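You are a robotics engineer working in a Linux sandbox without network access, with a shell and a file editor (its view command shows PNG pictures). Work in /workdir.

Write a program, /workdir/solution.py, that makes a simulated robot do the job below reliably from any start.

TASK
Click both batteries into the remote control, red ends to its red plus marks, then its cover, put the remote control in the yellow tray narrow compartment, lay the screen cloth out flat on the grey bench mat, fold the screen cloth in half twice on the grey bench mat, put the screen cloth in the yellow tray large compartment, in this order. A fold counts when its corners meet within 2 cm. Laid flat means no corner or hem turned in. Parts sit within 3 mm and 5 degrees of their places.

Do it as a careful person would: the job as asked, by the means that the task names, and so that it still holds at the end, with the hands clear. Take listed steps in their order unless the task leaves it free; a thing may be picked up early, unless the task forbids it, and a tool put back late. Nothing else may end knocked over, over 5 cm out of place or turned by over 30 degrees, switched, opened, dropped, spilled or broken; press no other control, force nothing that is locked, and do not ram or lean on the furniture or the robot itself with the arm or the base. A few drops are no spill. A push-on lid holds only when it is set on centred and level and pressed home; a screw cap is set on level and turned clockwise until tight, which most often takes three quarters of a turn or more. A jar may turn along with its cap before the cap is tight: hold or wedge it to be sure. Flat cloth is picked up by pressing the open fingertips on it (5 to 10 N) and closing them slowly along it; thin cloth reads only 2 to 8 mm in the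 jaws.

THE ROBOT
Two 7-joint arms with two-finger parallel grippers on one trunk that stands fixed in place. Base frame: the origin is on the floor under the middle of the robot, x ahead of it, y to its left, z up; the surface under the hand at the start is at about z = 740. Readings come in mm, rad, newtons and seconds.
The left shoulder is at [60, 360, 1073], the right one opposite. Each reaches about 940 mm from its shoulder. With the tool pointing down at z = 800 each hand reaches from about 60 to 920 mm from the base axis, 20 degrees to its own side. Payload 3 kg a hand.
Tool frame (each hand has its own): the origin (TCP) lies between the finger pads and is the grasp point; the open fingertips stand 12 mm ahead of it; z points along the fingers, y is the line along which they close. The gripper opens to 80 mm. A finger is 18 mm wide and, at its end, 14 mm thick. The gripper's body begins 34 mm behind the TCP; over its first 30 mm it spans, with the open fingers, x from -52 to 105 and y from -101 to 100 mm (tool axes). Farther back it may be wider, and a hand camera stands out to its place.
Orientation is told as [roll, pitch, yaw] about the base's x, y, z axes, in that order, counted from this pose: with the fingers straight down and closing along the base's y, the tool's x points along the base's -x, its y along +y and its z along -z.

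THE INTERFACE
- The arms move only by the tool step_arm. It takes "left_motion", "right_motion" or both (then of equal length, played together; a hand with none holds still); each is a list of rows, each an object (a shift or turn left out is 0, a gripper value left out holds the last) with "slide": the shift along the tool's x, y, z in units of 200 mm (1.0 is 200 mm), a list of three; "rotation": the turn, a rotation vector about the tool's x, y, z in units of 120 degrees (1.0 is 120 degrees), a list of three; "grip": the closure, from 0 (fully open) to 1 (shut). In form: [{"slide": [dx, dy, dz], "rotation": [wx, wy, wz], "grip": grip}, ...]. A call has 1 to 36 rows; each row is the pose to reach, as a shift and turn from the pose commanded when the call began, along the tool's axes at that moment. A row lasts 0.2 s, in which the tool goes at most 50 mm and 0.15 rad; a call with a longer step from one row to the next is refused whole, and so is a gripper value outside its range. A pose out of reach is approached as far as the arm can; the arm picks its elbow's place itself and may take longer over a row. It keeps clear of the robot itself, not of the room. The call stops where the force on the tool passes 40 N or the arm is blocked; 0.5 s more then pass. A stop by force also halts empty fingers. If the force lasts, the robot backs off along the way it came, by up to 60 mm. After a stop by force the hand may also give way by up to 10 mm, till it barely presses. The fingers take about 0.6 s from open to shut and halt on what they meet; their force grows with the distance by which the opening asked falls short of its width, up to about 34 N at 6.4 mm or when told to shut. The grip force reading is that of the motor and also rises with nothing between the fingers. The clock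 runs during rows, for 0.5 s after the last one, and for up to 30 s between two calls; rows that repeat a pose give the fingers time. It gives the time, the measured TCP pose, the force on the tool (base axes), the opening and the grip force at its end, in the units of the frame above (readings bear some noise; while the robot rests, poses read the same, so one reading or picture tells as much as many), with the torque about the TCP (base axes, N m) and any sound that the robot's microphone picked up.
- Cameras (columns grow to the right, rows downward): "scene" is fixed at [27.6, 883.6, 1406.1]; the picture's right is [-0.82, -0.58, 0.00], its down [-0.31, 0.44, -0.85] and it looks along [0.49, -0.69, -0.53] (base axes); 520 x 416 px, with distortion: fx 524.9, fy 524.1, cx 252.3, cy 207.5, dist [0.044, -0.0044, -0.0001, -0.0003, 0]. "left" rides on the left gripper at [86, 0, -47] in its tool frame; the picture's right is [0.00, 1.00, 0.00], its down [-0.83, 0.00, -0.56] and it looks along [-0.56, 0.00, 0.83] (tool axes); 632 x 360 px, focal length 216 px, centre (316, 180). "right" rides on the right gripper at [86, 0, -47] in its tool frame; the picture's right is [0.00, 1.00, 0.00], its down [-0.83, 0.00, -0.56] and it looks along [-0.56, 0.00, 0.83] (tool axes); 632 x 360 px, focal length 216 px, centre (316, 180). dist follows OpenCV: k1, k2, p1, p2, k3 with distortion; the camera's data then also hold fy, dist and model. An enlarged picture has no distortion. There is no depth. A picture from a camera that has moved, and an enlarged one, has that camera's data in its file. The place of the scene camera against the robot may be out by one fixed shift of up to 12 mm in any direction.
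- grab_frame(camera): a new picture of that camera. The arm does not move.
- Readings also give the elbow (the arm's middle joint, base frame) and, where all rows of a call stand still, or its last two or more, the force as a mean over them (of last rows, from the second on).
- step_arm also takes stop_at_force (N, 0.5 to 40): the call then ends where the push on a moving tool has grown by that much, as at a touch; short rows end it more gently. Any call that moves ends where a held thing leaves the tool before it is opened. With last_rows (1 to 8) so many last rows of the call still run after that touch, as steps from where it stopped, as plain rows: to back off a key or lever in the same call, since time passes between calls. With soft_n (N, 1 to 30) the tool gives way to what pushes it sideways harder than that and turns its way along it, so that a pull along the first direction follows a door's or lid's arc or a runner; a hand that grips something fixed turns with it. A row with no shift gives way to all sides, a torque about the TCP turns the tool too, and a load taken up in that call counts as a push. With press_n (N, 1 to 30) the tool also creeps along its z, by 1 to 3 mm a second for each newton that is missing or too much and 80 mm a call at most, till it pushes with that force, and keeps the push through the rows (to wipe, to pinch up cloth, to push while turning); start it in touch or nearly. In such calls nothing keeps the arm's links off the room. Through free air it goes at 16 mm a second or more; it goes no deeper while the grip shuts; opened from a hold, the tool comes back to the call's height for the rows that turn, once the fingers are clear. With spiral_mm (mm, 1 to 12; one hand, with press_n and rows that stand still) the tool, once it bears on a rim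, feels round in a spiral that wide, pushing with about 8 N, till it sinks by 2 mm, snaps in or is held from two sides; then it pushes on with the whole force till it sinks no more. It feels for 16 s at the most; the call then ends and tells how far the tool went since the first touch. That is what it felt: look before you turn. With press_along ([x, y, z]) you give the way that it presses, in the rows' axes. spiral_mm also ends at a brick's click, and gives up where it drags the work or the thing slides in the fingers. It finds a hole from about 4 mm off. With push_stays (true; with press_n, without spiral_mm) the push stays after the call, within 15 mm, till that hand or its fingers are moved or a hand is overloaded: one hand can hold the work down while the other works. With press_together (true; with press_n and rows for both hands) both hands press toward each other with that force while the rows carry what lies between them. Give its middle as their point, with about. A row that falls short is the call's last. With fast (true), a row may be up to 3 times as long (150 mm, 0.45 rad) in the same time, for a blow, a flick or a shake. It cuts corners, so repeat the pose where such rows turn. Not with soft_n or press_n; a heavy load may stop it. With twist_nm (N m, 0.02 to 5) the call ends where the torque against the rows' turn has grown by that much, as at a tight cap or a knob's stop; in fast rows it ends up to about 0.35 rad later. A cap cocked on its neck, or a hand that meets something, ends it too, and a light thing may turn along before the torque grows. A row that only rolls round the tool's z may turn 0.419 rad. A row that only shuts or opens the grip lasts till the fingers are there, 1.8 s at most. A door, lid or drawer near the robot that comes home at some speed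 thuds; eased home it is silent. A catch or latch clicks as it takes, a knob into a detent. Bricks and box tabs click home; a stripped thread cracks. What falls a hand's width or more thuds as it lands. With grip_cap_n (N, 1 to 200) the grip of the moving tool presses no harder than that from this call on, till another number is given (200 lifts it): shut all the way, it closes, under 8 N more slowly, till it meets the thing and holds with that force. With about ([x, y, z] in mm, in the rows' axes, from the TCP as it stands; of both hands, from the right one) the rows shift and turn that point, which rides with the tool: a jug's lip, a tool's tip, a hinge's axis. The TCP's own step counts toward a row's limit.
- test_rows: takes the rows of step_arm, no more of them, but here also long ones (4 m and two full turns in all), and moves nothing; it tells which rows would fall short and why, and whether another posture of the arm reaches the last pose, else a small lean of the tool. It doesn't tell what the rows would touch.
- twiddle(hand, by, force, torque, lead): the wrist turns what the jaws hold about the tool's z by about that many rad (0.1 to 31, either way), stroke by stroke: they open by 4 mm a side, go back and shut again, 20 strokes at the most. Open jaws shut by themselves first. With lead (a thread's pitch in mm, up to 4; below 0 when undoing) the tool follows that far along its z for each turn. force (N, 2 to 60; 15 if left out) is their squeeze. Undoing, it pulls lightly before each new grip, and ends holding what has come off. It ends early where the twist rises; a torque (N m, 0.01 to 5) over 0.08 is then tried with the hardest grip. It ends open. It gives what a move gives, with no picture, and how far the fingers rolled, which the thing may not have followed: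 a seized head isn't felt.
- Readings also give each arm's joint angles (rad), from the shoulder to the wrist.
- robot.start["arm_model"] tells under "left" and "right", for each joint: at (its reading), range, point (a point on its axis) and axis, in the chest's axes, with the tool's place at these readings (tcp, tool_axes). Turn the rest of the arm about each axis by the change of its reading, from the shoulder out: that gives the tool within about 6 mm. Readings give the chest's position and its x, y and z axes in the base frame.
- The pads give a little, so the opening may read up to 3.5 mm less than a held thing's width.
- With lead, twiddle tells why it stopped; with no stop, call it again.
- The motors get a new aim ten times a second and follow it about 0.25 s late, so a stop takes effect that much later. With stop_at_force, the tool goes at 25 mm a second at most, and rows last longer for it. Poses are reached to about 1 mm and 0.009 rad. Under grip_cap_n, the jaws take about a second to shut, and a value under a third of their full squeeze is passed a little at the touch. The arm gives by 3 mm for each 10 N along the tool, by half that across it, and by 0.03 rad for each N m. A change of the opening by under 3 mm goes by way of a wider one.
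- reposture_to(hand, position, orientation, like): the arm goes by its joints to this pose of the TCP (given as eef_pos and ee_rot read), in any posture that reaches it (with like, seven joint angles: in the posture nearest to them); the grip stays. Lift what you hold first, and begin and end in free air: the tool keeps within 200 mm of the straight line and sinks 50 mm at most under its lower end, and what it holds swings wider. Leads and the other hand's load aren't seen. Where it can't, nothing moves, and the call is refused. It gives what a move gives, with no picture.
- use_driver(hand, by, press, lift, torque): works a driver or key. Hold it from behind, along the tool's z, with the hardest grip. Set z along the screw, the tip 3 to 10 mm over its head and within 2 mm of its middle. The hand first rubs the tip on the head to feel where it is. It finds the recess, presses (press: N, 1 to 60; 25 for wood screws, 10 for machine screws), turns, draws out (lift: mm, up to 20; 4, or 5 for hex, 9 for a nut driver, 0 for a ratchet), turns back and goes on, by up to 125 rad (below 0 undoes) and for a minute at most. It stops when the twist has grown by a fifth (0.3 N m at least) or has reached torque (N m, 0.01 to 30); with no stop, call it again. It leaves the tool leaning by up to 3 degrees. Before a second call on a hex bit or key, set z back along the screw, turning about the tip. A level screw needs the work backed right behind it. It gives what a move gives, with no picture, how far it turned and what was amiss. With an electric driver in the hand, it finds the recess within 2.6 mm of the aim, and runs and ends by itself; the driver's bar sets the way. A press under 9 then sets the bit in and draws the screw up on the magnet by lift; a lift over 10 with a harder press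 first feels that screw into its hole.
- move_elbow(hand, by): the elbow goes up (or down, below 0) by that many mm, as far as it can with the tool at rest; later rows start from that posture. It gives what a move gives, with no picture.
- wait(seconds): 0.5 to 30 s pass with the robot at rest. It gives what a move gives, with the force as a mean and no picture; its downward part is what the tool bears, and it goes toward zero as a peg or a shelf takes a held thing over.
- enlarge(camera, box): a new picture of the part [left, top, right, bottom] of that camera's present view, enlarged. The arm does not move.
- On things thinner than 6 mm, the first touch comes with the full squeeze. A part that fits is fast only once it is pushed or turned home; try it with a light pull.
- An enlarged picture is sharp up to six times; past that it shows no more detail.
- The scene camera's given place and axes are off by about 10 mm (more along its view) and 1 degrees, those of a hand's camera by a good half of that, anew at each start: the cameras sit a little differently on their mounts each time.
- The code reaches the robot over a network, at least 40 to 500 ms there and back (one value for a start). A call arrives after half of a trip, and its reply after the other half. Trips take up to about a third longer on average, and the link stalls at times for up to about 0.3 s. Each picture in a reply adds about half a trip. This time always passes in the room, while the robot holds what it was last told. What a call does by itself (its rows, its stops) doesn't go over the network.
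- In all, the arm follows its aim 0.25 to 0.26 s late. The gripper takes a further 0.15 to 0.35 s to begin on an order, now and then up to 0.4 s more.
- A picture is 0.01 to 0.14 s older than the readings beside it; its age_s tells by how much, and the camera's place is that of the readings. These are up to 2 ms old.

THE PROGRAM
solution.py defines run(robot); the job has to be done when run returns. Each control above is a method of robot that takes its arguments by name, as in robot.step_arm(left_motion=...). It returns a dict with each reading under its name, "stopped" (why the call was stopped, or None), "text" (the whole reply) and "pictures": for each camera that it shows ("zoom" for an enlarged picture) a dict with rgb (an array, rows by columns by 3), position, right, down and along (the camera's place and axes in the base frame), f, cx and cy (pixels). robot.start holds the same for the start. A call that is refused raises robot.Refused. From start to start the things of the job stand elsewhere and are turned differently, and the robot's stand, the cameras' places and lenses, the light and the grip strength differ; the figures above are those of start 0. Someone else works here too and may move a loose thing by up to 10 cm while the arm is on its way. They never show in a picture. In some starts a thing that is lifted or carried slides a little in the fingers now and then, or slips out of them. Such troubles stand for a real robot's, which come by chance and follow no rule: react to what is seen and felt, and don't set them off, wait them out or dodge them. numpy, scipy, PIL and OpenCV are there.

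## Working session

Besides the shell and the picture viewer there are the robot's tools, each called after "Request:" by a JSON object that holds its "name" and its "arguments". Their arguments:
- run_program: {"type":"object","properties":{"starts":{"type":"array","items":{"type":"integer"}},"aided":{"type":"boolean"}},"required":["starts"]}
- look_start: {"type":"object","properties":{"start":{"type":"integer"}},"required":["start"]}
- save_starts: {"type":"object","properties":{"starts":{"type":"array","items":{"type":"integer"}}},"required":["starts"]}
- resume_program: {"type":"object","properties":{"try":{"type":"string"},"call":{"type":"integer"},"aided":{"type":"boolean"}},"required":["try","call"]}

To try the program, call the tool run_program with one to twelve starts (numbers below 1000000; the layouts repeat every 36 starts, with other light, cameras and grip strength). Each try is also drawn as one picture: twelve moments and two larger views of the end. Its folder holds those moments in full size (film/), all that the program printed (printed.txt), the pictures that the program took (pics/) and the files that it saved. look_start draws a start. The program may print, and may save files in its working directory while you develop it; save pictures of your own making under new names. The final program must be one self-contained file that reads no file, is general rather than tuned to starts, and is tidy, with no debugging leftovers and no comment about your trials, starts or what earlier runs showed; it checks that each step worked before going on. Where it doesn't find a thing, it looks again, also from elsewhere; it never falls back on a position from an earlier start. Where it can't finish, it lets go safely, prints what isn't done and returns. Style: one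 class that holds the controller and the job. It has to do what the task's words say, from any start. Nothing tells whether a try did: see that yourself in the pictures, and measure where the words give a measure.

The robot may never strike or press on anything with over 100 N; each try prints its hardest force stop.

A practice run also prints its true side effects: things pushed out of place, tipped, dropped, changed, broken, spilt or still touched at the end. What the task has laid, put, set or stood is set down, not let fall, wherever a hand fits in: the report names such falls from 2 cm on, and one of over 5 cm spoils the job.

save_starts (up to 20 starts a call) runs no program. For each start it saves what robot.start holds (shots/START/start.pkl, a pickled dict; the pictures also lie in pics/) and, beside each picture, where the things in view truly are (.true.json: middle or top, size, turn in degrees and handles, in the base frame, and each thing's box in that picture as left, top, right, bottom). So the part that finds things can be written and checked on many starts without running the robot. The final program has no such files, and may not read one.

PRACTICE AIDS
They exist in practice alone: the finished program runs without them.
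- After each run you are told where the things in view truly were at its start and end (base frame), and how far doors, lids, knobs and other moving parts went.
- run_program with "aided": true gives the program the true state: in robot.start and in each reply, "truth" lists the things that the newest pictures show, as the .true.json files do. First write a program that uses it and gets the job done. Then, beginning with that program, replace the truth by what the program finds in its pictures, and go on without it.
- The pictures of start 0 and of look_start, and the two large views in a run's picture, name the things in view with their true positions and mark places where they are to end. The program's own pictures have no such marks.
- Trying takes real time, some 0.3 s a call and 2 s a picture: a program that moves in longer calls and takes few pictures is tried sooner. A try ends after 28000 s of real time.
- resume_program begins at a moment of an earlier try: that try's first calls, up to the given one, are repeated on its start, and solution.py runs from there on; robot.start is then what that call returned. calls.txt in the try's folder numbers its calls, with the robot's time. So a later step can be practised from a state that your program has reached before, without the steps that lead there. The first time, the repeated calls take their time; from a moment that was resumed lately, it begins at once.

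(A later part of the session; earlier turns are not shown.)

```bash
cd /workdir && cat src/a_head.py src/b_motion.py src/f_job.py
```

```text
"""Fits batteries and cover to a remote control, folds a screen cloth, and puts both in the tray.

Lengths are in mm and angles in rad. A pose is [x, y, z, roll, pitch, yaw] in the base frame.
"""
from itertools import product
from types import SimpleNamespace

import cv2
import numpy as np
from scipy.ndimage import map_coordinates
from scipy.optimize import least_squares
from scipy.spatial.transform import Rotation

HANDS = ("left", "right")
SHOULDER = {"left": np.array([60.0, 360.0, 1073.0]), "right": np.array([60.0, -360.0, 1073.0])}
YAW_MIDDLE = {"left": -0.785, "right": 0.785}  # middle of the wrist's range, from the arm's heading
YAW_SPAN = 2.86
TOOL_DOWN = np.diag([-1.0, 1.0, -1.0])
CAMERA_PLACE = np.array([85.6, 0.0, -47.0])
CAMERA_AXES = np.array([[0.0, 1.0, 0.0], [-0.8277, 0.0, -0.5612], [-0.5612, 0.0, 0.8277]]).T
CAMERA_SIZE = np.array([632, 360])
CAMERA_FOCAL = 215.9
NADIR = 0.596  # the pitch at which a hand's camera looks straight down
TIP = 12.0  # from the grasp point to the fingertips
GIVE = 0.3  # mm for each newton along the tool
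TABLE = 740.0
CLEAR = 830.0  # a height of the grasp point from which the fingers clear everything on the mat
PARK = {"left": np.array([400.0, 600.0, 1020.0, 0, 0, 0]), "right": np.array([400.0, -600.0, 1020.0, 0, 0, 0])}
PARK_JOINTS = [-0.6, -0.3, 0.0, 2.45, 0.0, 1.0, -0.6]
REACH = (260.0, 785.0)  # from the shoulder, with the fingers down

COLOURS = {"red": (-20, 12, 0.35), "orange": (13, 33, 0.45), "yellow": (36, 56, 0.45), "blue": (218, 255, 0.3)}
MAT_SIZE = np.array([448.0, 899.0])
BOARD_SIZE = np.array([210.0, 156.0])
BOARD_TOP = TABLE + 8
REMOTE_SIZE = np.array([175.0, 46.0, 27.0])
LABEL_SIZE = np.array([50.0, 22.0])
LABEL_PLACE = np.array([39.5, 0.0])
PLUS_PLACES = np.array([[-6.2, 10.1], [-6.2, -7.7]])
BAY = np.array([-51.2, 0.2])
SLOTS = BAY + np.array([[0.4, 8.8], [0.4, -8.8]])
SEATED = 16.0  # height of a seated battery's axis over the remote's underside
COVER_SIZE = np.array([63.4, 44.4, 18.0])
BATTERY_SIZE = np.array([49.5, 13.3])
BATTERY_RADIUS = 7.0
RED_FROM = 8.3  # from a battery's middle to where its red end begins
TRAY_SIZE = np.array([310.0, 215.0])
TRAY_RIM = TABLE + 25
TRAY_FLOOR = TABLE + 4
NARROW, DIVIDER, LARGE = 109.0, 65.0, -44.0  # along the tray, from its middle
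CLOTH_SIDE = 320.0
CLOTH_ROOM = 12.0  # wanted all round the flat cloth
CLOTH_TOUCH = TABLE + TIP + 2  # height of the grasp point with the fingertips on the cloth
CORNERS = np.array([[1, 1], [1, -1], [-1, 1], [-1, -1]])  # far left, far right, near left, near right


def heading(angle):
    return np.array([np.cos(angle), np.sin(angle)])


def angle_of(vector):
    return float(np.arctan2(vector[1], vector[0]))


def wrap(angle, about=0.0, period=2 * np.pi):
    return (angle - about + period / 2) % period - period / 2 + about


def turn(points, angle):
    return np.asarray(points, float) @ np.array([heading(angle), heading(angle + np.pi / 2)])


def pose(xy, z, yaw=0.0, pitch=0.0, roll=0.0):
    return np.array([xy[0], xy[1], z, roll, pitch, yaw], float)


def axes_of(tool):
    return Rotation.from_euler("xyz", tool[3:]).as_matrix() @ TOOL_DOWN


def raised(tool, by):
    return tool + [0, 0, by, 0, 0, 0]


def grid(half_x, half_y, step):
    return np.dstack(np.meshgrid(np.arange(-half_x, half_x + step / 2, step), np.arange(-half_y, half_y + step / 2, step)))


def tones_of(rgb):
    """Hue in degrees, saturation, brightness and redness, with the picture's greys made neutral."""
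    some = rgb[::4, ::4].reshape(-1, 3) + 1.0
    greys = some[(some.min(1) > 0.7 * some.max(1)) & (some.max(1) > 80) & (some.max(1) < 240)]
    white = np.median(greys / greys.mean(1, keepdims=True), 0) if len(greys) > 200 else 1.0
    balanced = np.float32(rgb / (128 * white))
    hue, saturation, brightness = cv2.split(cv2.cvtColor(balanced, cv2.COLOR_RGB2HSV))
    hue = wrap(hue, 150, 360)
    redness = np.maximum(balanced[..., 0] - balanced[..., 1:].max(-1) - 0.05, 0) * (hue < 16)
    return SimpleNamespace(hue=hue, saturation=saturation, brightness=brightness, redness=redness)


def coloured(view, colour):
    low, high, least = COLOURS[colour]
    tones = view.tones
    return (tones.hue > low) & (tones.hue < high) & (tones.saturation > least) & (tones.brightness > 0.15)


def rim_of(size, step):
    """Points round a rectangle, and the outward way at each."""
    points, normals = [], []
    for quarter in range(4):
        out, along = np.roll(size, quarter) / 2
        spread = np.linspace(-0.96 * along, 0.96 * along, int(2 * along / step) + 1)
        points += list(turn(np.c_[np.full_like(spread, out), spread], quarter * np.pi / 2))
        normals += [heading(quarter * np.pi / 2)] * len(spread)
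    return np.array(points), np.array(normals)


def box(centre, yaw, z, size=None):
    return SimpleNamespace(centre=np.array(centre, float)[..., :2], yaw=yaw, z=z, size=size)


def gap_to(thing, points):
    """How far the points lie outside the thing's rectangle; below zero inside it."""
    over = np.abs(turn(points - thing.centre, -thing.yaw)) - thing.size / 2
    return np.linalg.norm(np.maximum(over, 0), axis=-1) + np.minimum(over.max(-1), 0)


def corners_of(thing):
    return thing.centre + turn(CORNERS * thing.size / 2, thing.yaw)


def gap_between(thing, other):
    """How far two rectangles are apart at the least; the first may have many centres."""
    gaps = []
    for angle in (thing.yaw, thing.yaw + np.pi / 2, other.yaw, other.yaw + np.pi / 2):
        spans = [np.abs(heading(angle - each.yaw)) @ each.size / 2 for each in (thing, other)]
        gaps.append(np.abs((thing.centre - other.centre) @ heading(angle)) - sum(spans))
    return np.max(gaps, 0)


def margin_within(thing, other):
    """How far a rectangle, which may have many centres, lies inside another."""
    span = np.abs(turn(CORNERS * thing.size / 2, thing.yaw - other.yaw)).max(0)
    return (other.size / 2 - span - np.abs(turn(thing.centre - other.centre, -other.yaw))).min(-1)


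def tips_of(patch, yaw):
    """The outline's outermost points along the diagonals of a square with that yaw."""
    return patch.outline[(turn(CORNERS, yaw) @ patch.outline.T).argmax(1)].astype(float)


def edge_of(patch, start, angle):
    """Where the line from `start` at that angle leaves the outline."""
    along, across = turn(patch.outline - start, -angle).T
    near = np.abs(across) < 9
    return start + heading(angle) * np.median(along[near & (along > along[near].max() - 8)])


def box_round(outline):
    """The rectangle whose sides fit the outline best; its yaw is that of its length."""
    centre, size, degrees = cv2.minAreaRect(np.float32(outline))
    half = np.array(sorted(size, reverse=True)) / 2
    yaw = np.radians(degrees) + np.pi / 2 * (size[0] < size[1])
    for limit in (0.25, 0.12, 0.06):
        local = turn(outline - centre, -yaw)
        side = (np.abs(local) - half).argmax(1)
        out, along = np.take_along_axis(local, np.c_[side, 1 - side], 1).T
        near = (np.abs(np.abs(out) - half[side]) < 0.5 + limit * half[1]) & (np.abs(along) < 0.9 * half[1 - side])
        terms = np.c_[side == 0, side == 1, np.sign(out) * (side == 0), np.sign(out) * (side == 1), along * (2 * side - 1)]
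        gaps = out - np.sign(out) * half[side]
        change = np.linalg.solve(terms[near].T @ terms[near] + 1e-3 * np.eye(5), terms[near].T @ gaps[near])
        centre, half, yaw = centre + turn(change[:2], yaw), half + change[2:4], yaw + change[4]
    return SimpleNamespace(centre=centre, size=2 * half, yaw=yaw, outline=outline, area=cv2.contourArea(np.float32(outline)))


class Unfinished(Exception):
    """A step of the job could not be done."""


class Job:
    """The controller and the job."""

    def __init__(self, robot):
        self.robot = robot
        self.reading = robot.start
        self.aim = {}
        for hand in HANDS:
            self.aim[hand] = np.r_[self.reading[hand + "_eef_pos"], self.reading[hand + "_ee_rot"]]
            self.aim[hand][5] = self.wrist_yaw(hand, self.aim[hand], self.aim[hand][5])
        self.lens = {hand: np.zeros(6) for hand in HANDS}
        self.mat = self.tray = self.board = self.remote = self.battery = self.cover = self.cloth = None
        self.board_home = self.lead = None
        self.missed = np.zeros(2)  # where the last grasp failed

    # ---- moving ----

    @staticmethod
    def arm_heading(hand, xy):
        return angle_of(np.asarray(xy[:2]) - SHOULDER[hand][:2])

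    def wrist_yaw(self, hand, xy, yaw, period=2 * np.pi):
        """The yaw, give or take whole periods, that is nearest the middle of the wrist's range."""
        return wrap(yaw, self.arm_heading(hand, xy) + YAW_MIDDLE[hand], period)

    def measured(self, hand):
        tool = np.r_[self.reading[hand + "_eef_pos"], self.reading[hand + "_ee_rot"]]
        tool[5] = wrap(tool[5], self.aim[hand][5])
        return tool

    def opening(self, hand):
        return self.reading[hand + "_opening"]

    def play(self, paths, openings=None, **options):
        """Runs each hand through its poses, a row each. Tells whether the last row was reached."""
        count = len(next(iter(paths.values())))
        done = 0
        while done < count:
            end = min(count, done + 36)
            while end > done + 1 and any(np.abs(path[end - 1] - self.aim[hand])[3:].sum() > 2.0
                                         for hand, path in paths.items()):
                end -= 1
            motions = {}
            for hand, path in paths.items():
                axes = axes_of(self.aim[hand])
                rows = motions[hand + "_motion"] = []
                for index in range(done, end):
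                    spin = Rotation.from_matrix(axes.T @ axes_of(path[index])).as_rotvec()
                    rows.append({"slide": list(axes.T @ (path[index] - self.aim[hand])[:3] / 200),
                                 "rotation": list(spin / np.radians(120))})
                    if openings is not None:
                        rows[-1]["grip"] = 1 - float(np.broadcast_to(openings, count)[index]) / 80
            self.reading = self.robot.step_arm(**motions, **options)
            strayed = self.reading["stopped"] or "out of reach" in self.reading["text"] or "press_n" in options
            for hand, path in paths.items():
                self.aim[hand] = np.array(path[end - 1])
                if strayed:
                    self.aim[hand] = self.measured(hand)
                if "press_n" in options and not self.reading["stopped"]:
                    self.aim[hand][2] -= GIVE * self.reading[hand + "_wrist_force"][2]
            gaps = np.array([self.aim[hand] - path[end - 1] for hand, path in paths.items()])
            if "press_n" in options:
                gaps[:, 2] = 0
            if self.reading["stopped"] or (np.abs(gaps) > [4, 4, 4, 0.06, 0.06, 0.06]).any():
                return False
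            done = end
        return True

    def move(self, targets, step=45.0, opening=None, **options):
        """Moves the hands in straight lines through their one or more target poses."""
        targets = {hand: np.atleast_2d(way) for hand, way in targets.items()}
        paths = {hand: [self.aim[hand]] for hand in targets}
        for index in range(len(next(iter(targets.values())))):
            legs = [way[index] - paths[hand][-1] for hand, way in targets.items()]
            rows = max(max(np.linalg.norm(leg[:3]) / step, np.abs(leg[3:]).sum() / 0.145, 1) for leg in legs)
            for hand, way in targets.items():
                paths[hand] += list(np.linspace(paths[hand][-1], way[index], int(np.ceil(rows)) + 1)[1:])
        return self.play({hand: path[1:] for hand, path in paths.items()}, opening, **options)

    def jaws(self, hands, openings, **options):
        """Takes the jaws through these openings with the hands at rest."""
        openings = np.atleast_1d(openings)
        return self.play({hand: [self.aim[hand]] * len(openings) for hand in hands}, openings, **options)

    def rise(self, hands, height):
        lifts = {hand: max(0, height - self.aim[hand][2]) for hand in hands}
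        if max(lifts.values()) > 1:
            self.move({hand: raised(self.aim[hand], lift) for hand, lift in lifts.items()})

    def park(self, hands):
        """Takes the hands out to the sides, and their arms back to a plain posture."""
        for hand in hands:
            if np.abs(PARK[hand] - self.aim[hand]).max() > 5:
                self.rise([hand], CLEAR + 60)
                try:
                    self.reading = self.robot.reposture_to(hand=hand, position=list(PARK[hand][:3]),
                                                           orientation=list(PARK[hand][3:]), like=PARK_JOINTS)
                    self.aim[hand] = PARK[hand].copy()
                except self.robot.Refused:
                    if not self.move({hand: PARK[hand]}):
                        raise Unfinished(f"the {hand} arm cannot get out of the way")

    def travel(self, targets, opening=None, height=CLEAR):
        """Takes the hands up, across and down to their targets, with an idle hand parked. Tells whether they got there."""
        self.park([hand for hand in HANDS if hand not in targets])
        for attempt in range(2):
            if attempt:
                self.park(targets)
            self.rise(targets, height)
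            if self.move({hand: [raised(tool, max(0, height - tool[2])), tool] for hand, tool in targets.items()}, opening=opening):
                return True
        return False

    def reach_margin(self, hand, places):
        spans = np.linalg.norm(np.atleast_2d(places)[:, :2] - SHOULDER[hand][:2], axis=1)
        return min(spans.min() - REACH[0], REACH[1] - spans.max())

    def hand_for(self, place):
        """The hand to look at a place: the right one, unless the place is on the left or out of its reach."""
        return "right" if place[1] < 30 and self.reach_margin("right", place) > -60 else "left"

    def hand_to_touch(self, places):
        return max(HANDS, key=lambda hand: min(self.reach_margin(hand, places), 5 * (hand == "right")))

    def wrist_margin(self, hand, xy, yaw):
        return YAW_SPAN - abs(wrap(yaw - self.arm_heading(hand, xy) - YAW_MIDDLE[hand]))

    # ---- seeing ----

    @staticmethod
    def viewpoint(target, distance, yaw, pitch=NADIR):
        """The tool pose that puts the target in the middle of the hand's picture."""
        tool = pose(target, target[2], yaw, pitch)
        tool[:3] -= axes_of(tool) @ (CAMERA_AXES[:, 2] * distance + CAMERA_PLACE)
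        return tool

    def camera(self, view, lens=None):
        """Place and axes of the camera that took the view."""
        lens = self.lens[view.hand] if lens is None else lens
        axes = axes_of(view.tool)
        mount = CAMERA_AXES @ Rotation.from_rotvec(lens[3:] / 200).as_matrix()
        return view.tool[:3] + axes @ (CAMERA_PLACE + lens[:3]), axes @ mount

    def project(self, view, points, lens=None):
        place, axes = self.camera(view, lens)
        seen = (np.asarray(points, float) - place) @ axes
        return seen[..., :2] / np.maximum(seen[..., 2:], 1) * view.focal + view.centre

    def picture(self, hand, target=None, reach=None):
        """A view of all that the hand's camera sees, or an enlarged one of `reach` mm around the target."""
        view = SimpleNamespace(hand=hand, tool=self.measured(hand), focal=CAMERA_FOCAL, centre=CAMERA_SIZE / 2)
        if target is None:
            shot = self.robot.grab_frame(camera=hand)["pictures"][hand]
        else:
            place, axes = self.camera(view)
            half = np.clip(reach * view.focal / ((target - place) @ axes[:, 2]), 30, 178) * CAMERA_SIZE / CAMERA_SIZE[1]
            middle = np.clip(self.project(view, target), half, CAMERA_SIZE - half)
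            box = [int(edge) for edge in (*(middle - half), *(middle + half))]
            shot = self.robot.enlarge(camera=hand, box=box)["pictures"]["zoom"]
        axes = np.array([shot["right"], shot["down"], shot["along"]]).T @ CAMERA_AXES.T
        view.tool = np.r_[shot["position"] - axes @ CAMERA_PLACE, Rotation.from_matrix(axes @ TOOL_DOWN).as_euler("xyz")]
        view.rgb = np.asarray(shot["rgb"], np.uint8)
        view.focal, view.centre = shot["f"], np.array([shot["cx"], shot["cy"]]) - 0.5
        view.tones = tones_of(view.rgb)
        return view

    def rays(self, view, pixels, lens=None):
        place, axes = self.camera(view, lens)
        flat = (np.asarray(pixels, float) - view.centre) / view.focal
        ways = flat @ axes[:, :2].T + axes[:, 2]
        return place, ways / np.linalg.norm(ways, axis=-1, keepdims=True)

    def locate(self, view, pixels, z):
        """Where the pixels lie on the level plane at height z."""
        place, ways = self.rays(view, pixels)
        return (place + ways * (z - place[2]) / ways[..., 2:])[..., :2]

    def triangulate(self, views, pixels, seen, lens):
        """The points seen at pixels[view, point], and each view's misses, in mm at 200 mm from the camera."""
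        places, ways = map(np.array, zip(*(self.rays(view, row, lens) for view, row in zip(views, pixels))))
        across = (np.eye(3) - ways[..., :, None] * ways[..., None, :]) * seen[..., None, None]
        points = np.linalg.solve(across.sum(0) + 1e-9 * np.eye(3),
                                 np.einsum("vpij,vj->pi", across, places)[..., None])[..., 0]
        misses = [(self.project(view, points, lens) - row) * 200 / view.focal for view, row in zip(views, pixels)]
        return points, misses * seen[..., None]

    def fit_lens(self, views):
        """The camera's errors of mounting, from details matched between the views."""
        sift = cv2.SIFT_create(contrastThreshold=0.008, enable_precise_upscale=True)
        found = [sift.detectAndCompute(cv2.cvtColor(view.rgb, cv2.COLOR_RGB2GRAY), None) for view in views]
        if min(len(spots) for spots, _ in found) < 10:
            return None
        pixels = np.zeros((len(views), len(found[0][0]), 2))
        seen = np.zeros(pixels.shape[:2], bool)
        for index, (spots, looks) in enumerate(found):
            for best, second in cv2.BFMatcher().knnMatch(found[0][1], looks, k=2):
                if best.distance < 0.75 * second.distance:
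                    pixels[index, best.queryIdx] = spots[best.trainIdx].pt
                    seen[index, best.queryIdx] = True
        lens = np.zeros(6)
        for limit in (9.0, 3.0, 1.0, 0.4):
            used = seen.copy()
            for index in range(1, len(views)):
                pair = [0, index]
                points, misses = self.triangulate([views[0], views[index]], pixels[pair], seen[pair], lens)
                used[index] &= (np.linalg.norm(misses[0], axis=-1) < limit) & (np.abs(points[:, 2] - 765) < 60)
            used &= np.linalg.norm(self.triangulate(views, pixels, used, lens)[1], axis=-1).max(0) < 1.5 * limit
            if used[1:].sum(1).min() < 6:
                return None
            tracks = used.sum(0) > 1
            lens = least_squares(
                lambda guess: np.r_[self.triangulate(views, pixels[:, tracks], used[:, tracks], guess)[1].ravel(),
                                    0.03 * guess], lens, loss="soft_l1", f_scale=limit / 4).x
        return lens

    # ---- the job ----

    def withdraw(self):
        """Sets down whatever a hand still holds, and takes both hands clear."""
        for hand in HANDS:
            if self.reading[hand + "_grip_force"] > 10 and self.opening(hand) > 1.2:
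                self.move({hand: np.r_[self.aim[hand][:2], CLOTH_TOUCH + 6, self.aim[hand][3:]]}, step=5, stop_at_force=5)
                self.let_go(hand, min(self.opening(hand) + 14, 80))
        self.park(HANDS)

    def work(self):
        steps = [(self.survey, "finding the things"),
                 (self.fit_batteries, "clicking in the batteries"),
                 (self.fit_cover, "clicking on the cover"),
                 (self.stow_remote, "putting the remote control in the tray"),
                 (self.fold_cloth, "laying out and folding the cloth"),
                 (self.stow_cloth, "putting the cloth in the tray"),
                 (self.restore_board, "leaving the board at its place")]
        try:
            while steps:
                steps[0][0]()
                steps.pop(0)
            print("The job is done.")
        except (Unfinished, self.robot.Refused) as trouble:
            print(f"Stopped: {trouble}. Not done: {'; '.join(name for _, name in steps)}.")
        self.withdraw()


def run(robot):
    Job(robot).work()
```

```bash
cd /workdir && cat src/c_see.py
```

```text
    def sample(self, view, image, xy, z):
        """The image's values at these places on the level plane at height z; nan outside the view."""
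        xy = np.asarray(xy, float)
        pixels = self.project(view, np.concatenate([xy, np.full(xy.shape[:-1] + (1,), z)], -1))
        return map_coordinates(np.float32(image), np.moveaxis(pixels[..., ::-1], -1, 0), order=1, cval=np.nan)

    def patches(self, view, mask, z, least):
        """The mask's whole patches of at least that area, as boxes on the level plane at height z, largest first."""
        contours, family = cv2.findContours(np.uint8(mask), cv2.RETR_CCOMP, cv2.CHAIN_APPROX_NONE)
        outlines = [np.float32(self.locate(view, contour[:, 0], z)) for index, contour in enumerate(contours)
                    if family[0, index, 3] < 0 and len(contour) > 12
                    and ((contour > 0) & (contour < np.array(mask.shape[::-1]) - 1)).all()]
        boxes = [box_round(outline) for outline in outlines if cv2.contourArea(outline) > least]
        return sorted(boxes, key=lambda patch: -patch.area)

    def snap(self, layers, guess, size, z, rounds):
        """Shifts and turns a rectangle to where the (view, image) layers rise most on the way out across its sides.

        Each round gives a step in mm, how many steps it shifts, and how many it turns.
        """
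        points, normals = rim_of(size, size.sum() / 60)
        centre, yaw = guess.centre, guess.yaw
        for step, shifts, turns in rounds:
            centres = centre + grid(shifts * step, shifts * step, step).reshape(-1, 1, 2)
            yaws = yaw + np.arange(-turns, turns + 1) * step / np.linalg.norm(size / 2)
            rims = [points + way * (0.7 * step + 0.3) * normals for way in (1, -1)]
            rises = np.array([[np.subtract(*(self.sample(view, image, centres + turn(rim, angle), z) for rim in rims))
                               for angle in yaws] for view, image in layers])
            scores = np.clip(np.nan_to_num(rises), -0.1, 0.25).max(0).mean(-1)
            best = np.unravel_index(scores.argmax(), scores.shape)
            centre, yaw = centres[best[1], 0], yaws[best[0]]
        return SimpleNamespace(centre=centre, yaw=yaw, size=size, z=z, score=scores.max())

    def at_height(self, view, thing, z, new_z):
        """Moves a thing that was taken to lie at height z to the height where it really lies."""
        place = self.camera(view)[0]
        thing.centre = place[:2] + (thing.centre - place[:2]) * (place[2] - new_z) / (place[2] - z)
        thing.z = new_z
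        return thing

    def height_by_size(self, view, z, ratio):
        """The height of a thing that looks `ratio` times its size when taken to lie at height z."""
        camera_z = self.camera(view)[0][2]
        return camera_z - (camera_z - z) / ratio

    @staticmethod
    def floor_at(height, floors):
        """The floor that is at about this height, else the height itself."""
        nearest = min(floors, key=lambda floor: abs(floor - height))
        return nearest if height < nearest + 4.5 else min(height, TABLE + 45)

    def spot(self, view, colour, z):
        """Roughly where the largest patch of that colour lies, though it may be partly hidden."""
        count, _, stats, middles = cv2.connectedComponentsWithStats(np.uint8(coloured(view, colour)))
        if count < 2 or stats[1:, cv2.CC_STAT_AREA].max() < 2500:
            return None
        return box(self.locate(view, middles[1 + stats[1:, cv2.CC_STAT_AREA].argmax()], z), 0.0, z)

    def find_remote(self, view):
        """The remote control, by its label and its two red plus marks. Its yaw points from the bay to the label."""
        top = BOARD_TOP + REMOTE_SIZE[2]
        model = LABEL_PLACE - PLUS_PLACES.mean(0)
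        for level in (1.05, 0.85, 1.3):
            for label in self.patches(view, view.tones.brightness > level, top, 600):
                if np.abs(label.size - LABEL_SIZE).max() > 6:
                    continue
                for yaw in (label.yaw, label.yaw + np.pi):
                    areas = [label.centre + turn(grid(9, 8, 0.4) + plus - LABEL_PLACE, yaw) for plus in PLUS_PLACES]
                    reds = [np.nan_to_num(self.sample(view, view.tones.redness, area, top)) for area in areas]
                    if not 0.015 < min(red.mean() for red in reds) <= max(red.mean() for red in reds) < 0.35:
                        continue
                    marks = np.mean([np.average(area, (0, 1), np.dstack([red, red])) for area, red in zip(areas, reds)], 0)
                    height = self.height_by_size(view, top, np.linalg.norm(label.centre - marks) / np.linalg.norm(model))
                    remote = box(marks, angle_of(label.centre - marks) - angle_of(model), top, REMOTE_SIZE[:2])
                    remote.view = view
                    remote.floor = self.floor_at(height - REMOTE_SIZE[2], (TABLE, TRAY_FLOOR, BOARD_TOP))
                    self.at_height(view, remote, top, remote.floor + REMOTE_SIZE[2])
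                    remote.centre = remote.centre - turn(PLUS_PLACES.mean(0), remote.yaw)
                    return remote
        return None

    def find_remote_on_edge(self, view):
        """The remote control, where it stands on one of its long sides."""
        top = BOARD_TOP + REMOTE_SIZE[1]
        for level in (0.65, 0.55, 0.8):
            for remote in self.patches(view, (view.tones.brightness < level) & (view.tones.saturation < 0.35), top, 2500):
                if abs(remote.size[0] - REMOTE_SIZE[0]) < 16 and 20 < remote.size[1] < 41:
                    remote.floor = BOARD_TOP if gap_to(self.board, remote.centre) < 0 else TABLE
                    return self.at_height(view, remote, top, remote.floor + REMOTE_SIZE[1])
        return None

    def find_batteries(self, view, z=BOARD_TOP + BATTERY_RADIUS):
        """The batteries in view, taken to lie at height z. Their yaws point to their red ends."""
        blue, red = (cv2.morphologyEx(np.uint8(coloured(view, colour)), cv2.MORPH_CLOSE, np.ones((3, 3)))
                     for colour in ("blue", "red"))
        ends, found = self.patches(view, red, z, 90), []
        for body in self.patches(view, blue, z, 280):
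            misfits = [np.linalg.norm(np.abs(turn(end.centre - body.centre, -body.yaw)) - [BATTERY_SIZE[0] / 2, 0]) for end in ends]
            if min(misfits, default=np.inf) < 6:
                end = ends[np.argmin(misfits)]
                battery = box_round(np.r_[body.outline, end.outline])
                battery.yaw, battery.z = wrap(battery.yaw, angle_of(end.centre - body.centre), np.pi), z
                battery.centre = battery.centre + 0.7 * heading(battery.yaw)
                if np.abs(battery.size - BATTERY_SIZE).max() < 10:
                    found.append(battery)
        return found

    def find_loose_battery(self, view):
        """Of the batteries that lie in no slot, the one nearest to where the last was."""
        seated = self.remote.floor + SEATED
        loose = [battery for battery in self.find_batteries(view, seated) if self.slot_of(battery) is None]
        for battery in loose:
            height = self.height_by_size(view, seated, battery.size[0] / BATTERY_SIZE[0]) - BATTERY_RADIUS
            self.at_height(view, battery, seated, self.floor_at(height, (TABLE, BOARD_TOP)) + BATTERY_RADIUS)
        return min(loose, key=lambda battery: np.linalg.norm(battery.centre - self.battery.centre), default=None)

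    def find_cover(self, view):
        """The loose cover: a dark rectangle that is no part of the remote control."""
        pixels = np.indices(view.rgb.shape[1::-1]).T
        apart = gap_to(self.remote, self.locate(view, pixels, self.remote.z)) > 2.5
        for level in (0.65, 0.75, 0.55, 0.9, 0.45):
            for cover in self.patches(view, (view.tones.brightness < level) & apart, BOARD_TOP + COVER_SIZE[2], 2200):
                if np.abs(cover.size - COVER_SIZE[:2] - 2).max() < 9 and cover.area > 0.88 * cover.size.prod():
                    z = (BOARD_TOP if gap_to(self.board, cover.centre) < 0 else TABLE) + COVER_SIZE[2]
                    self.at_height(view, cover, BOARD_TOP + COVER_SIZE[2], z)
                    return self.snap([(view, view.tones.brightness)], cover, COVER_SIZE[:2], z, [(1.2, 4, 2), (0.2, 5, 4)])
        return None

    def find_board(self, view, guess):
        board = self.snap([(view, -view.tones.brightness)], guess, BOARD_SIZE, BOARD_TOP, [(6, 20, 10), (2, 3, 3), (0.7, 3, 3)])
        return board if board.score > 0.05 else None

    def find_mat(self, views):
        """The grey mat lies square to the robot, between paler or coloured surfaces."""
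        layers = [(view, view.tones.brightness + view.tones.saturation) for view in views]
        mat = self.snap(layers, box([500, 100], 0, TABLE), MAT_SIZE, TABLE, [(5, 36, 0), (2.5, 3, 0)])
        return mat if mat.score > 0.07 else None

    def find_cloth(self, view):
        """The largest orange patch on the mat."""
        for patch in self.patches(view, coloured(view, "orange"), TABLE + 2, 9000):
            if gap_to(self.mat, patch.centre) < 0:
                patch.z, patch.view = TABLE + 2, view
                return patch
        return None

    def find_tray(self, view):
        """The tray, if all of it is in view. Its yaw points to the narrow compartment."""
        for patch in self.patches(view, coloured(view, "yellow"), TRAY_RIM, 0.7 * TRAY_SIZE.prod()):
            if np.abs(patch.size - TRAY_SIZE).max() < 12:
                across = grid(12, 80, 1.0) + [DIVIDER, 0]
                yaws = (patch.yaw, patch.yaw + np.pi)
                profiles = [np.nanmedian(self.sample(view, view.tones.brightness, patch.centre + turn(across, yaw),
                                                     TRAY_RIM - 5), 0) for yaw in yaws]
                patch.yaw, patch.z = yaws[np.argmax(np.ptp(profiles, axis=1))], TRAY_RIM
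                return patch
        return None

    def view_of(self, hand, target, distance, reach, yaw=None):
        """A view from straight above, with the target a little beyond the middle and so clear of the fingers."""
        facing = self.arm_heading(hand, target)
        yaw = facing if yaw is None else wrap(yaw, facing, np.pi)
        beside = np.r_[heading(yaw) * max(0, reach - 0.33 * distance), 0]
        self.travel({hand: self.viewpoint(target + beside, distance, yaw)})
        return self.picture(hand, target, reach)

    def seek(self, name, finder, distance=165, reach=55):
        """Looks at a thing from close by. Where it is not at its last place, searches for it from higher up."""
        guess = getattr(self, name)
        places = [guess.centre + offset for offset in ([0, 0], [0, 170], [0, -170], [-90, 60], [90, -60], [0, 380])]
        for _ in range(12):
            target = np.r_[guess.centre, guess.z]
            found = finder(self.view_of(self.hand_for(target), target, distance, reach, guess.yaw + np.pi / 2))
            if found and np.linalg.norm(found.centre - guess.centre) < 0.08 * distance:
                setattr(self, name, found)
                return found
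            while not found and places:
                target = np.r_[np.clip(places.pop(0), [340, -450], [660, 550]), guess.z]
                found = finder(self.view_of(self.hand_for(target), target, max(distance, 320), reach + 130))
            if not found:
                break
            guess = found
        raise Unfinished(f"the {name} is not to be found")
```

```bash
cd /workdir && cat src/d_remote.py
```

```text
    # ---- getting ready ----

    def calibrate(self, hand, target):
        """Finds how the hand's camera sits on its mount, from five views of a thing that shows detail."""
        facing = self.arm_heading(hand, target)
        for swing in (0.9, 0.6):
            views = []
            for yaw, pitch, distance, shift in ((0, NADIR, 260, (0, 0)), (swing, NADIR, 200, (0, 60)), (0, 0.15, 190, (0, 0)),
                                                (-swing, NADIR, 200, (0, -60)), (0, NADIR, 190, (60, 0))):
                middle = target + np.r_[turn(shift, facing + yaw), 0]
                self.travel({hand: self.viewpoint(middle, distance, facing + yaw, pitch)})
                views.append(self.picture(hand, target, 95))
            lens = self.fit_lens(views)
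            if lens is not None:
                self.lens[hand] = lens
                return

    def survey(self):
        """Finds all the things of the job roughly, and calibrates both cameras on them."""
        for x, shift in ((520, 0), (600, 30), (540, -110), (430, 110)):
            targets = {"left": np.array([x, 280 + shift, TABLE]), "right": np.array([x, -200 + shift, TABLE])}
            self.travel({hand: self.viewpoint(target, 370, 0) for hand, target in targets.items()})
            left, right = self.picture("left"), self.picture("right")
            near = self.picture("right", targets["right"], 210)
            self.mat = self.find_mat([left, right])
            self.tray = self.find_tray(left) or self.spot(left, "yellow", TRAY_RIM)
            self.cloth = self.mat and (self.find_cloth(left) or self.find_cloth(right))
            self.battery = next(iter(self.find_batteries(near)), None)
            self.board = self.battery and self.find_board(near, self.battery)
            if self.mat and self.tray and self.cloth and self.board:
                break
        else:
            raise Unfinished("the things of the job are not all to be found")
        self.calibrate("left", np.r_[self.cloth.centre, TABLE + 15])
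        self.see_tray()
        self.calibrate("right", np.r_[self.board.centre, TABLE + 15])
        self.mat = self.find_mat([left, right]) or self.mat
        self.board = self.find_board(near, self.board) or self.board
        somewhere = box(self.board.centre, self.board.yaw, BOARD_TOP, np.zeros(2))
        self.remote = self.find_remote(near) or self.find_remote_on_edge(near) or somewhere
        self.cover = self.find_cover(near) or somewhere

    def free_place(self, size, near, yaws, hands):
        """A place on the mat, close to `near` and within the hands' reach, with room for a thing of that size."""
        places = (self.mat.centre + grid(220, 440, 10)).reshape(-1, 2)
        reach = np.array([min(self.reach_margin(hand, place) for hand in hands) for place in places])
        things, scores = (self.board, self.tray, self.cloth, self.remote, self.cover), []
        for yaw in yaws:
            points = places[:, None] + turn(rim_of(size, 20)[0], yaw)
            room = np.min([gap_to(thing, points) for thing in things]
                          + [30 - gap_to(self.mat, points)], 0).min(1)
            scores.append(np.minimum(np.minimum(room, reach), 20) - 0.02 * np.linalg.norm(places - near, axis=1))
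        best = np.unravel_index(np.argmax(scores), np.shape(scores))
        return box(places[best[1]], yaws[best[0]], TABLE)

    # ---- handling rigid things ----

    def ways_to_carry(self, thing, goal):
        """Each hand's ways to take the thing to the goal, as (margin in mm, hand, half turn of the grip), best first."""
        ways = [(min(self.reach_margin(hand, [thing.centre, goal.centre]), 30 + 5 * (hand == "right"),
                     *(200 * self.wrist_margin(hand, end.centre, end.yaw + flip) - 20 for end in (thing, goal))), hand, flip)
                for hand in HANDS for flip in (0, np.pi)]
        return sorted(ways, reverse=True)

    def tool_at(self, hand, thing, z, flip=0.0):
        return pose(thing.centre, z, self.wrist_yaw(hand, thing.centre, thing.yaw + flip))

    def grasp(self, hand, tool, width):
        """Closes the jaws at the pose. Tells whether they hold something of that width; if not, they let go."""
        if not self.travel({hand: raised(tool, 30)}, opening=width + 14, height=805):
            return False
        self.move({hand: tool}, step=10, stop_at_force=8)
        if np.abs(self.aim[hand] - tool)[:3].max() < 4:
            self.jaws([hand], [0, 0])
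            if self.holds(hand, width):
                return True
        self.let_go(hand, width + 14)
        self.missed = tool[:2]
        return False

    def holds(self, hand, width):
        return -4 < self.opening(hand) - width < 2.5

    def carry(self, hand, tool, height, width):
        """Takes what the hand holds slowly to over the pose, at that height. Tells whether it is still held."""
        over = np.r_[tool[:2], height, tool[3:]]
        reached = self.move({hand: [np.r_[self.aim[hand][:2], height, self.aim[hand][3:]], over]}, step=16)
        return reached and self.holds(hand, width)

    def lower(self, hand, tool, start, beyond, force=5):
        """Lowers what the hand holds until it touches, and gives how far over the pose that was."""
        self.move({hand: raised(tool, start)}, step=10, stop_at_force=12)
        self.move({hand: raised(tool, -beyond)}, step=2.5, stop_at_force=force)
        return self.measured(hand)[2] - tool[2]

    def let_go(self, hand, opening):
        self.jaws([hand], [opening] * 2)
        self.move({hand: raised(self.aim[hand], 30)}, step=15)

    def set_down(self, hand, tool, height, width):
        if self.carry(hand, tool, height, width) or self.holds(hand, width):
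            self.lower(hand, np.r_[self.aim[hand][:2], tool[2], self.aim[hand][3:]], 12, 14)
        self.let_go(hand, width + 6)

    def free_up(self, thing, size, height):
        """Takes a thing, beside which a finger has no room, by another grip at that height to a free place."""
        floor = BOARD_TOP if gap_to(self.board, thing.centre) < 0 else TABLE
        for shift, crosswise in (((0, 4), 1), ((0, -4), 1), ((0.4 * size[0], 0), 0), ((-0.4 * size[0], 0), 0)):
            grip = box(thing.centre + turn(shift, thing.yaw), thing.yaw + crosswise * np.pi / 2, floor)
            goal = self.free_place(np.full(2, 90.0), thing.centre, [grip.yaw], [self.hand_to_touch(thing.centre)])
            _, hand, flip = self.ways_to_carry(grip, goal)[0]
            if self.grasp(hand, self.tool_at(hand, grip, floor + height, flip), size[1 - crosswise]):
                self.set_down(hand, self.tool_at(hand, goal, TABLE + height, flip), BOARD_TOP + 36 + height, size[1 - crosswise])
                thing.centre = goal.centre
                return

    def true_up(self, view, tool):
        """The pose, corrected for how far the hand stands off its aim as its camera's data tell."""
        return tool - np.r_[(view.tool - self.aim[view.hand])[:2], 0, 0, 0, 0]

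    def press(self, xy, top, yaw, force):
        """Presses a part down with the shut fingertips, and gives how far over `top` it then stands."""
        hand = self.hand_to_touch(xy)
        tool = pose(xy, top + TIP, self.wrist_yaw(hand, xy, yaw, np.pi))
        if not self.travel({hand: raised(tool, 18)}, opening=0, height=805):
            return np.inf
        self.move({hand: raised(tool, -0.35 * force)}, step=2.5, stop_at_force=force)
        over = self.measured(hand)[2] - tool[2]
        self.move({hand: raised(self.aim[hand], 25)})
        return over

    # ---- the remote control ----

    def see_remote(self):
        """Looks at the back of the remote control, after laying it on its keys if it stands on edge."""
        for _ in range(4):
            remote = self.seek("remote", lambda view: self.find_remote(view) or self.find_remote_on_edge(view), reach=72)
            if remote.z < remote.floor + REMOTE_SIZE[1]:
                return remote
            self.tip_over(remote)
        raise Unfinished("the remote control does not lie down on its keys")

    def tip_over(self, remote):
        """Leans the standing remote control away from its white label, and lets it down onto its keys."""
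        hand, whites = self.hand_to_touch(remote.centre), []
        yaw = self.wrist_yaw(hand, remote.centre, remote.yaw, np.pi)
        left = heading(yaw + np.pi / 2)
        for side in (1, -1):
            view = self.view_of(hand, np.r_[remote.centre + 90 * side * left, remote.z], 170, 140, yaw + np.pi / 2)
            line = remote.centre + side * left * REMOTE_SIZE[2] / 2 + np.outer(np.arange(-60, 61), heading(yaw))
            white = view.tones.brightness * (view.tones.saturation < 0.4)
            whites.append(np.nanpercentile(self.sample(view, white, line, remote.floor + REMOTE_SIZE[1] / 2), 88))
        keys = 1 if whites[0] < whites[1] else -1
        grip = pose(remote.centre, remote.z - 4, yaw)
        if self.grasp(hand, grip, REMOTE_SIZE[2]):
            leaning = pose(remote.centre - 9 * keys * left, remote.z - 4, yaw, roll=-0.63 * keys)
            self.move({hand: [raised(grip, 12), raised(leaning, 12)]}, step=6)
            self.lower(hand, leaning, 12, 8, force=3)
            self.jaws([hand], np.linspace(32, 70, 6))
            self.move({hand: self.aim[hand] - np.r_[45 * axes_of(leaning)[:, 2], 0, 0, 0]}, step=6)

    def on_remote(self, local):
        return box(self.remote.centre + turn(local, self.remote.yaw), self.remote.yaw, self.remote.floor)

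    def slot_of(self, battery):
        """The slot in which the battery lies with its red end to the plus mark, if any."""
        for index, slot in enumerate(SLOTS):
            offset = turn(battery.centre - self.on_remote(slot).centre, -self.remote.yaw)
            if (np.abs(offset) < [4.5, 2.5]).all() and abs(wrap(battery.yaw - self.remote.yaw)) < 0.12:
                return index
        return None

    def sits_well(self, view, depth, flip):
        """Whether the red end of the held battery still begins where it should between the fingers."""
        spots = [[-np.cos(flip) * (RED_FROM + shift), aside, depth - BATTERY_RADIUS]
                 for shift in (6, -6) for aside in (-3, 0, 3)]
        reds = [self.sample(view, coloured(view, "red"), [spot[:2]], spot[2])[0]
                for spot in view.tool[:3] + spots @ axes_of(view.tool).T]
        return max(reds[:3]) > 0.5 > max(reds[3:])

    def insert_battery(self, slot, tilt):
        """Lays a loose battery in the slot, with the hand tilted away from the other slot by that angle."""
        battery = self.seek("battery", self.find_loose_battery)
        goal = self.on_remote(slot)
        width, depth = 2 * BATTERY_RADIUS, 8.5 if tilt else 7.5
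        if np.linalg.norm(battery.centre - self.missed) < 4:
            return self.free_up(battery, BATTERY_SIZE + 0.7, BATTERY_RADIUS + depth)
        height = max(goal.z + REMOTE_SIZE[2], battery.z) + depth + 13
        margin, hand, flip = self.ways_to_carry(battery, goal)[0]
        direct = margin > -15
        if not direct:
            hands = [max(HANDS, key=lambda hand: self.reach_margin(hand, end.centre)) for end in (battery, goal)]
            goal = self.free_place(np.array([60.0, 60.0]), battery.centre, [goal.yaw + np.pi / 2], hands)
            margin, hand, flip = self.ways_to_carry(battery, goal)[0]
        grip = self.tool_at(hand, battery, battery.z + depth, flip)
        if not self.grasp(hand, grip, width):
            return
        if not direct:
            self.battery = goal
            return self.set_down(hand, self.tool_at(hand, goal, goal.z + BATTERY_RADIUS + depth, flip), height, width)
        tool = self.tool_at(hand, goal, goal.z + SEATED + 4.5, flip)
        tool[3] = -tilt * np.sign(slot[1]) * np.cos(flip)
        tool[:3] -= axes_of(tool)[:, 2] * depth
        if self.carry(hand, tool, height, width):
            view = self.picture(hand)
            if self.sits_well(view, depth, flip) and -2.5 < self.lower(hand, self.true_up(view, tool), 12, 5) < 9:
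                return self.let_go(hand, width + 6)
        self.set_down(hand, grip, height, width)

    def uncover_bay(self):
        """Where a wrinkle of the cloth lies over the bay, lifts it back."""
        for _ in range(4):
            remote = self.see_remote()
            around = (self.on_remote(BAY).centre + turn(grid(25, 26, 2), remote.yaw)).reshape(-1, 2)
            covered = self.sample(remote.view, coloured(remote.view, "orange"), around, remote.z) > 0.5
            if covered.mean() < 0.05:
                return
            way = wrap(remote.yaw, angle_of(self.cloth.centre - around.mean(0)), np.pi / 2)
            place = around[covered].mean(0) + 32 * heading(way)
            hand = self.hand_to_touch(place)
            tool = pose(place, remote.z - 8, self.wrist_yaw(hand, place, way, np.pi))
            self.travel({hand: raised(tool, 45)}, opening=60)
            self.move({hand: tool}, step=10, stop_at_force=6)
            self.jaws([hand], [0, 0])
            self.move({hand: [tool + np.r_[shift * heading(way), lift, 0, 0, 0] for shift, lift in ((0, 25), (45, 25), (45, 8))]},
                      step=10)
            self.let_go(hand, 60)

    def fit_batteries(self):
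        self.uncover_bay()
        pressed = set()
        for _ in range(16):
            remote = self.see_remote()
            filled = {self.slot_of(battery) for battery in self.find_batteries(remote.view, remote.floor + SEATED)} - {None}
            pressed &= filled
            if len(pressed) == len(SLOTS):
                return
            if filled - pressed:
                index = min(filled - pressed)
                top = remote.floor + SEATED + BATTERY_RADIUS
                if self.press(self.on_remote(SLOTS[index]).centre, top, remote.yaw, 20) < 1.2:
                    pressed.add(index)
            else:
                outward = [np.linalg.norm(self.on_remote(slot * [1, 11]).centre - self.cloth.centre) for slot in SLOTS]
                index = min({0, 1} - filled, key=outward.__getitem__)
                self.insert_battery(SLOTS[index], 0.35 * len(filled))
        raise Unfinished("the batteries do not click in")

    def feel_on(self, hand, tool):
        """Shifts the held cover bit by bit toward the wall that it stands on, till it sinks. Gives how far over it ends."""
        for step in np.linspace(0.8, 0.4, 12):
            self.jaws([hand], [0] * 4, press_n=7)
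            over = self.measured(hand)[2] - tool[2]
            if over < 6 or not self.holds(hand, COVER_SIZE[1]):
                break
            moment = self.reading[hand + "_moment"]
            way = angle_of([-moment[1], moment[0]]) if over < 14 else self.remote.yaw + np.pi
            lifted = raised(self.aim[hand], 4)
            self.move({hand: [lifted] + [lifted + np.r_[step * heading(way), 0, 0, 0, 0]] * 2})
        return over

    def lay_cover(self):
        """Lays the cover on the bay. Tells whether it has sunk into its place."""
        remote, cover = self.see_remote(), self.seek("cover", self.find_cover)
        if np.linalg.norm(cover.centre - self.missed) < 4:
            self.free_up(cover, COVER_SIZE[:2], COVER_SIZE[2] - 1)
            return False
        goal, width = self.on_remote(BAY), COVER_SIZE[1]
        cover.yaw = wrap(cover.yaw, goal.yaw, np.pi)
        _, hand, flip = self.ways_to_carry(cover, goal)[0]
        grip, tool = self.tool_at(hand, cover, cover.z - 1, flip), self.tool_at(hand, goal, remote.z - 1, flip)
        if not self.grasp(hand, grip, width):
            return False
        if self.carry(hand, tool, tool[2] + 25, width):
            over = self.lower(hand, self.true_up(self.picture(hand), tool), 23, 6, force=6)
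            if -3 < (self.feel_on(hand, tool) if over > 7 else over) < 7:
                self.let_go(hand, width + 12)
                return True
        self.set_down(hand, grip, tool[2] + 25, width)
        return False

    def fit_cover(self):
        if any(self.lay_cover() for _ in range(8)):
            for force in (25, 32):
                remote = self.see_remote()
                if abs(self.press(self.on_remote(BAY).centre, remote.z, remote.yaw, force)) < 1.8:
                    return
        raise Unfinished("the cover does not click on")

    def see_tray(self):
        return self.seek("tray", self.find_tray, distance=400, reach=170)

    def in_tray(self, along):
        return box(self.tray.centre + along * heading(self.tray.yaw), self.tray.yaw + np.pi / 2, TRAY_FLOOR)

    def move_remote(self, goal):
        """Sets the remote control down at the goal, either way round, or as far on the way as one hand can."""
        remote, width = self.remote, REMOTE_SIZE[1]
        goals = [box(goal.centre, goal.yaw + end, goal.z) for end in (0, np.pi)]
        (margin, hand, flip), goal = max(((self.ways_to_carry(remote, goal)[0], goal) for goal in goals), key=lambda way: way[0][0])
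        if margin < -15:
            goal = self.free_place(REMOTE_SIZE[:2] + [0, 50], goal.centre, [0, np.pi / 4, np.pi / 2, -np.pi / 4], HANDS)
            goals = [box(goal.centre, goal.yaw + end, goal.z) for end in (0, np.pi)]
            (margin, hand, flip), goal = max(((self.ways_to_carry(remote, goal)[0], goal) for goal in goals), key=lambda way: way[0][0])
        rise = REMOTE_SIZE[2] - 3
        if self.grasp(hand, self.tool_at(hand, remote, remote.floor + rise, flip), width):
            self.set_down(hand, self.tool_at(hand, goal, goal.z + rise, flip), TABLE + 48 + rise, width)
            self.remote = box(self.aim[hand], goal.yaw, goal.z + REMOTE_SIZE[2], REMOTE_SIZE[:2])

    def stow_remote(self):
        for _ in range(8):
            self.see_tray()
            remote, goal = self.see_remote(), self.in_tray(NARROW)
            offset = turn(remote.centre - goal.centre, -goal.yaw)
            if (np.abs(offset) < 20).all() and abs(wrap(remote.yaw - goal.yaw, 0, np.pi)) < 0.2 and remote.floor < TRAY_FLOOR + 6:
                return
            self.move_remote(goal)
        raise Unfinished("the remote control does not go into the tray")

    # ---- the board ----

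    def see_board(self):
        return self.seek("board", lambda view: self.find_board(view, self.board), distance=330, reach=140)

    @staticmethod
    def pusher(board, way, distance):
        """Where the fingers begin and end a push of the board at that angle."""
        back = np.abs(heading(way - board.yaw)) @ board.size / 2 + 9
        return board.centre + np.outer([-back - 12, distance - back], heading(way))

    def push_board(self, way, distance):
        """Slides the board along, with the open fingers behind one of its edges."""
        places = self.pusher(self.board, way, distance)
        hand = self.hand_to_touch(places)
        yaw = self.wrist_yaw(hand, places[0], way, np.pi)
        start, end = (pose(place, TABLE + TIP + 3.5, yaw, -V["lean"] * np.cos(yaw - way)) for place in places)
        self.travel({hand: raised(start, 40)}, opening=70)
        self.move({hand: start}, step=10, stop_at_force=8)
        self.move({hand: end}, step=8, stop_at_force=20)
        self.board = box(self.board.centre + distance * heading(way), self.board.yaw, BOARD_TOP, BOARD_SIZE)
        self.move({hand: self.aim[hand] + np.r_[-8 * heading(way), 20, 0, 0, 0]}, step=10)

    def make_room(self):
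        """Slides the empty board aside if the flat cloth needs its place. Gives the cloth's site."""
        def merit(push):
            way, distance = push
            moved = box(board.centre + distance * heading(way), board.yaw, BOARD_TOP, BOARD_SIZE)
            there, back = self.pusher(board, way, distance), self.pusher(moved, way + np.pi, distance)
            margins = [self.reach_margin(self.hand_to_touch(places), places) for places in (there, back)]
            margins += [35 - gap_to(self.mat, back[0]), -50 - gap_to(self.mat, moved.centre)]
            return min(self.cloth_site(moved)[0], CLOTH_ROOM) + 0.3 * min(*margins, 0) - 0.04 * distance

        for attempt in range(3):
            board = self.see_board()
            room, site = self.cloth_site(board)
            if room > CLOTH_ROOM - 4 - 3 * attempt or attempt == 2:
                return site
            self.board_home = self.board_home or board
            away = angle_of(board.centre - site.centre)
            ways = [wrap(board.yaw + quarter, away, np.pi) for quarter in (0, np.pi / 2)]
            self.push_board(*max(product(ways, range(15, 180, 10)), key=merit))

    def restore_board(self):
        home = self.board_home
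        for attempt in range(8 if home else 0):
            offset = home.centre - self.see_board().centre
            if np.linalg.norm(offset) < 12 + 4 * attempt:
                return
            way = wrap(home.yaw, angle_of(offset), np.pi / 2)
            self.push_board(way, offset @ heading(way))
        if home:
            raise Unfinished("the board does not slide back")
```

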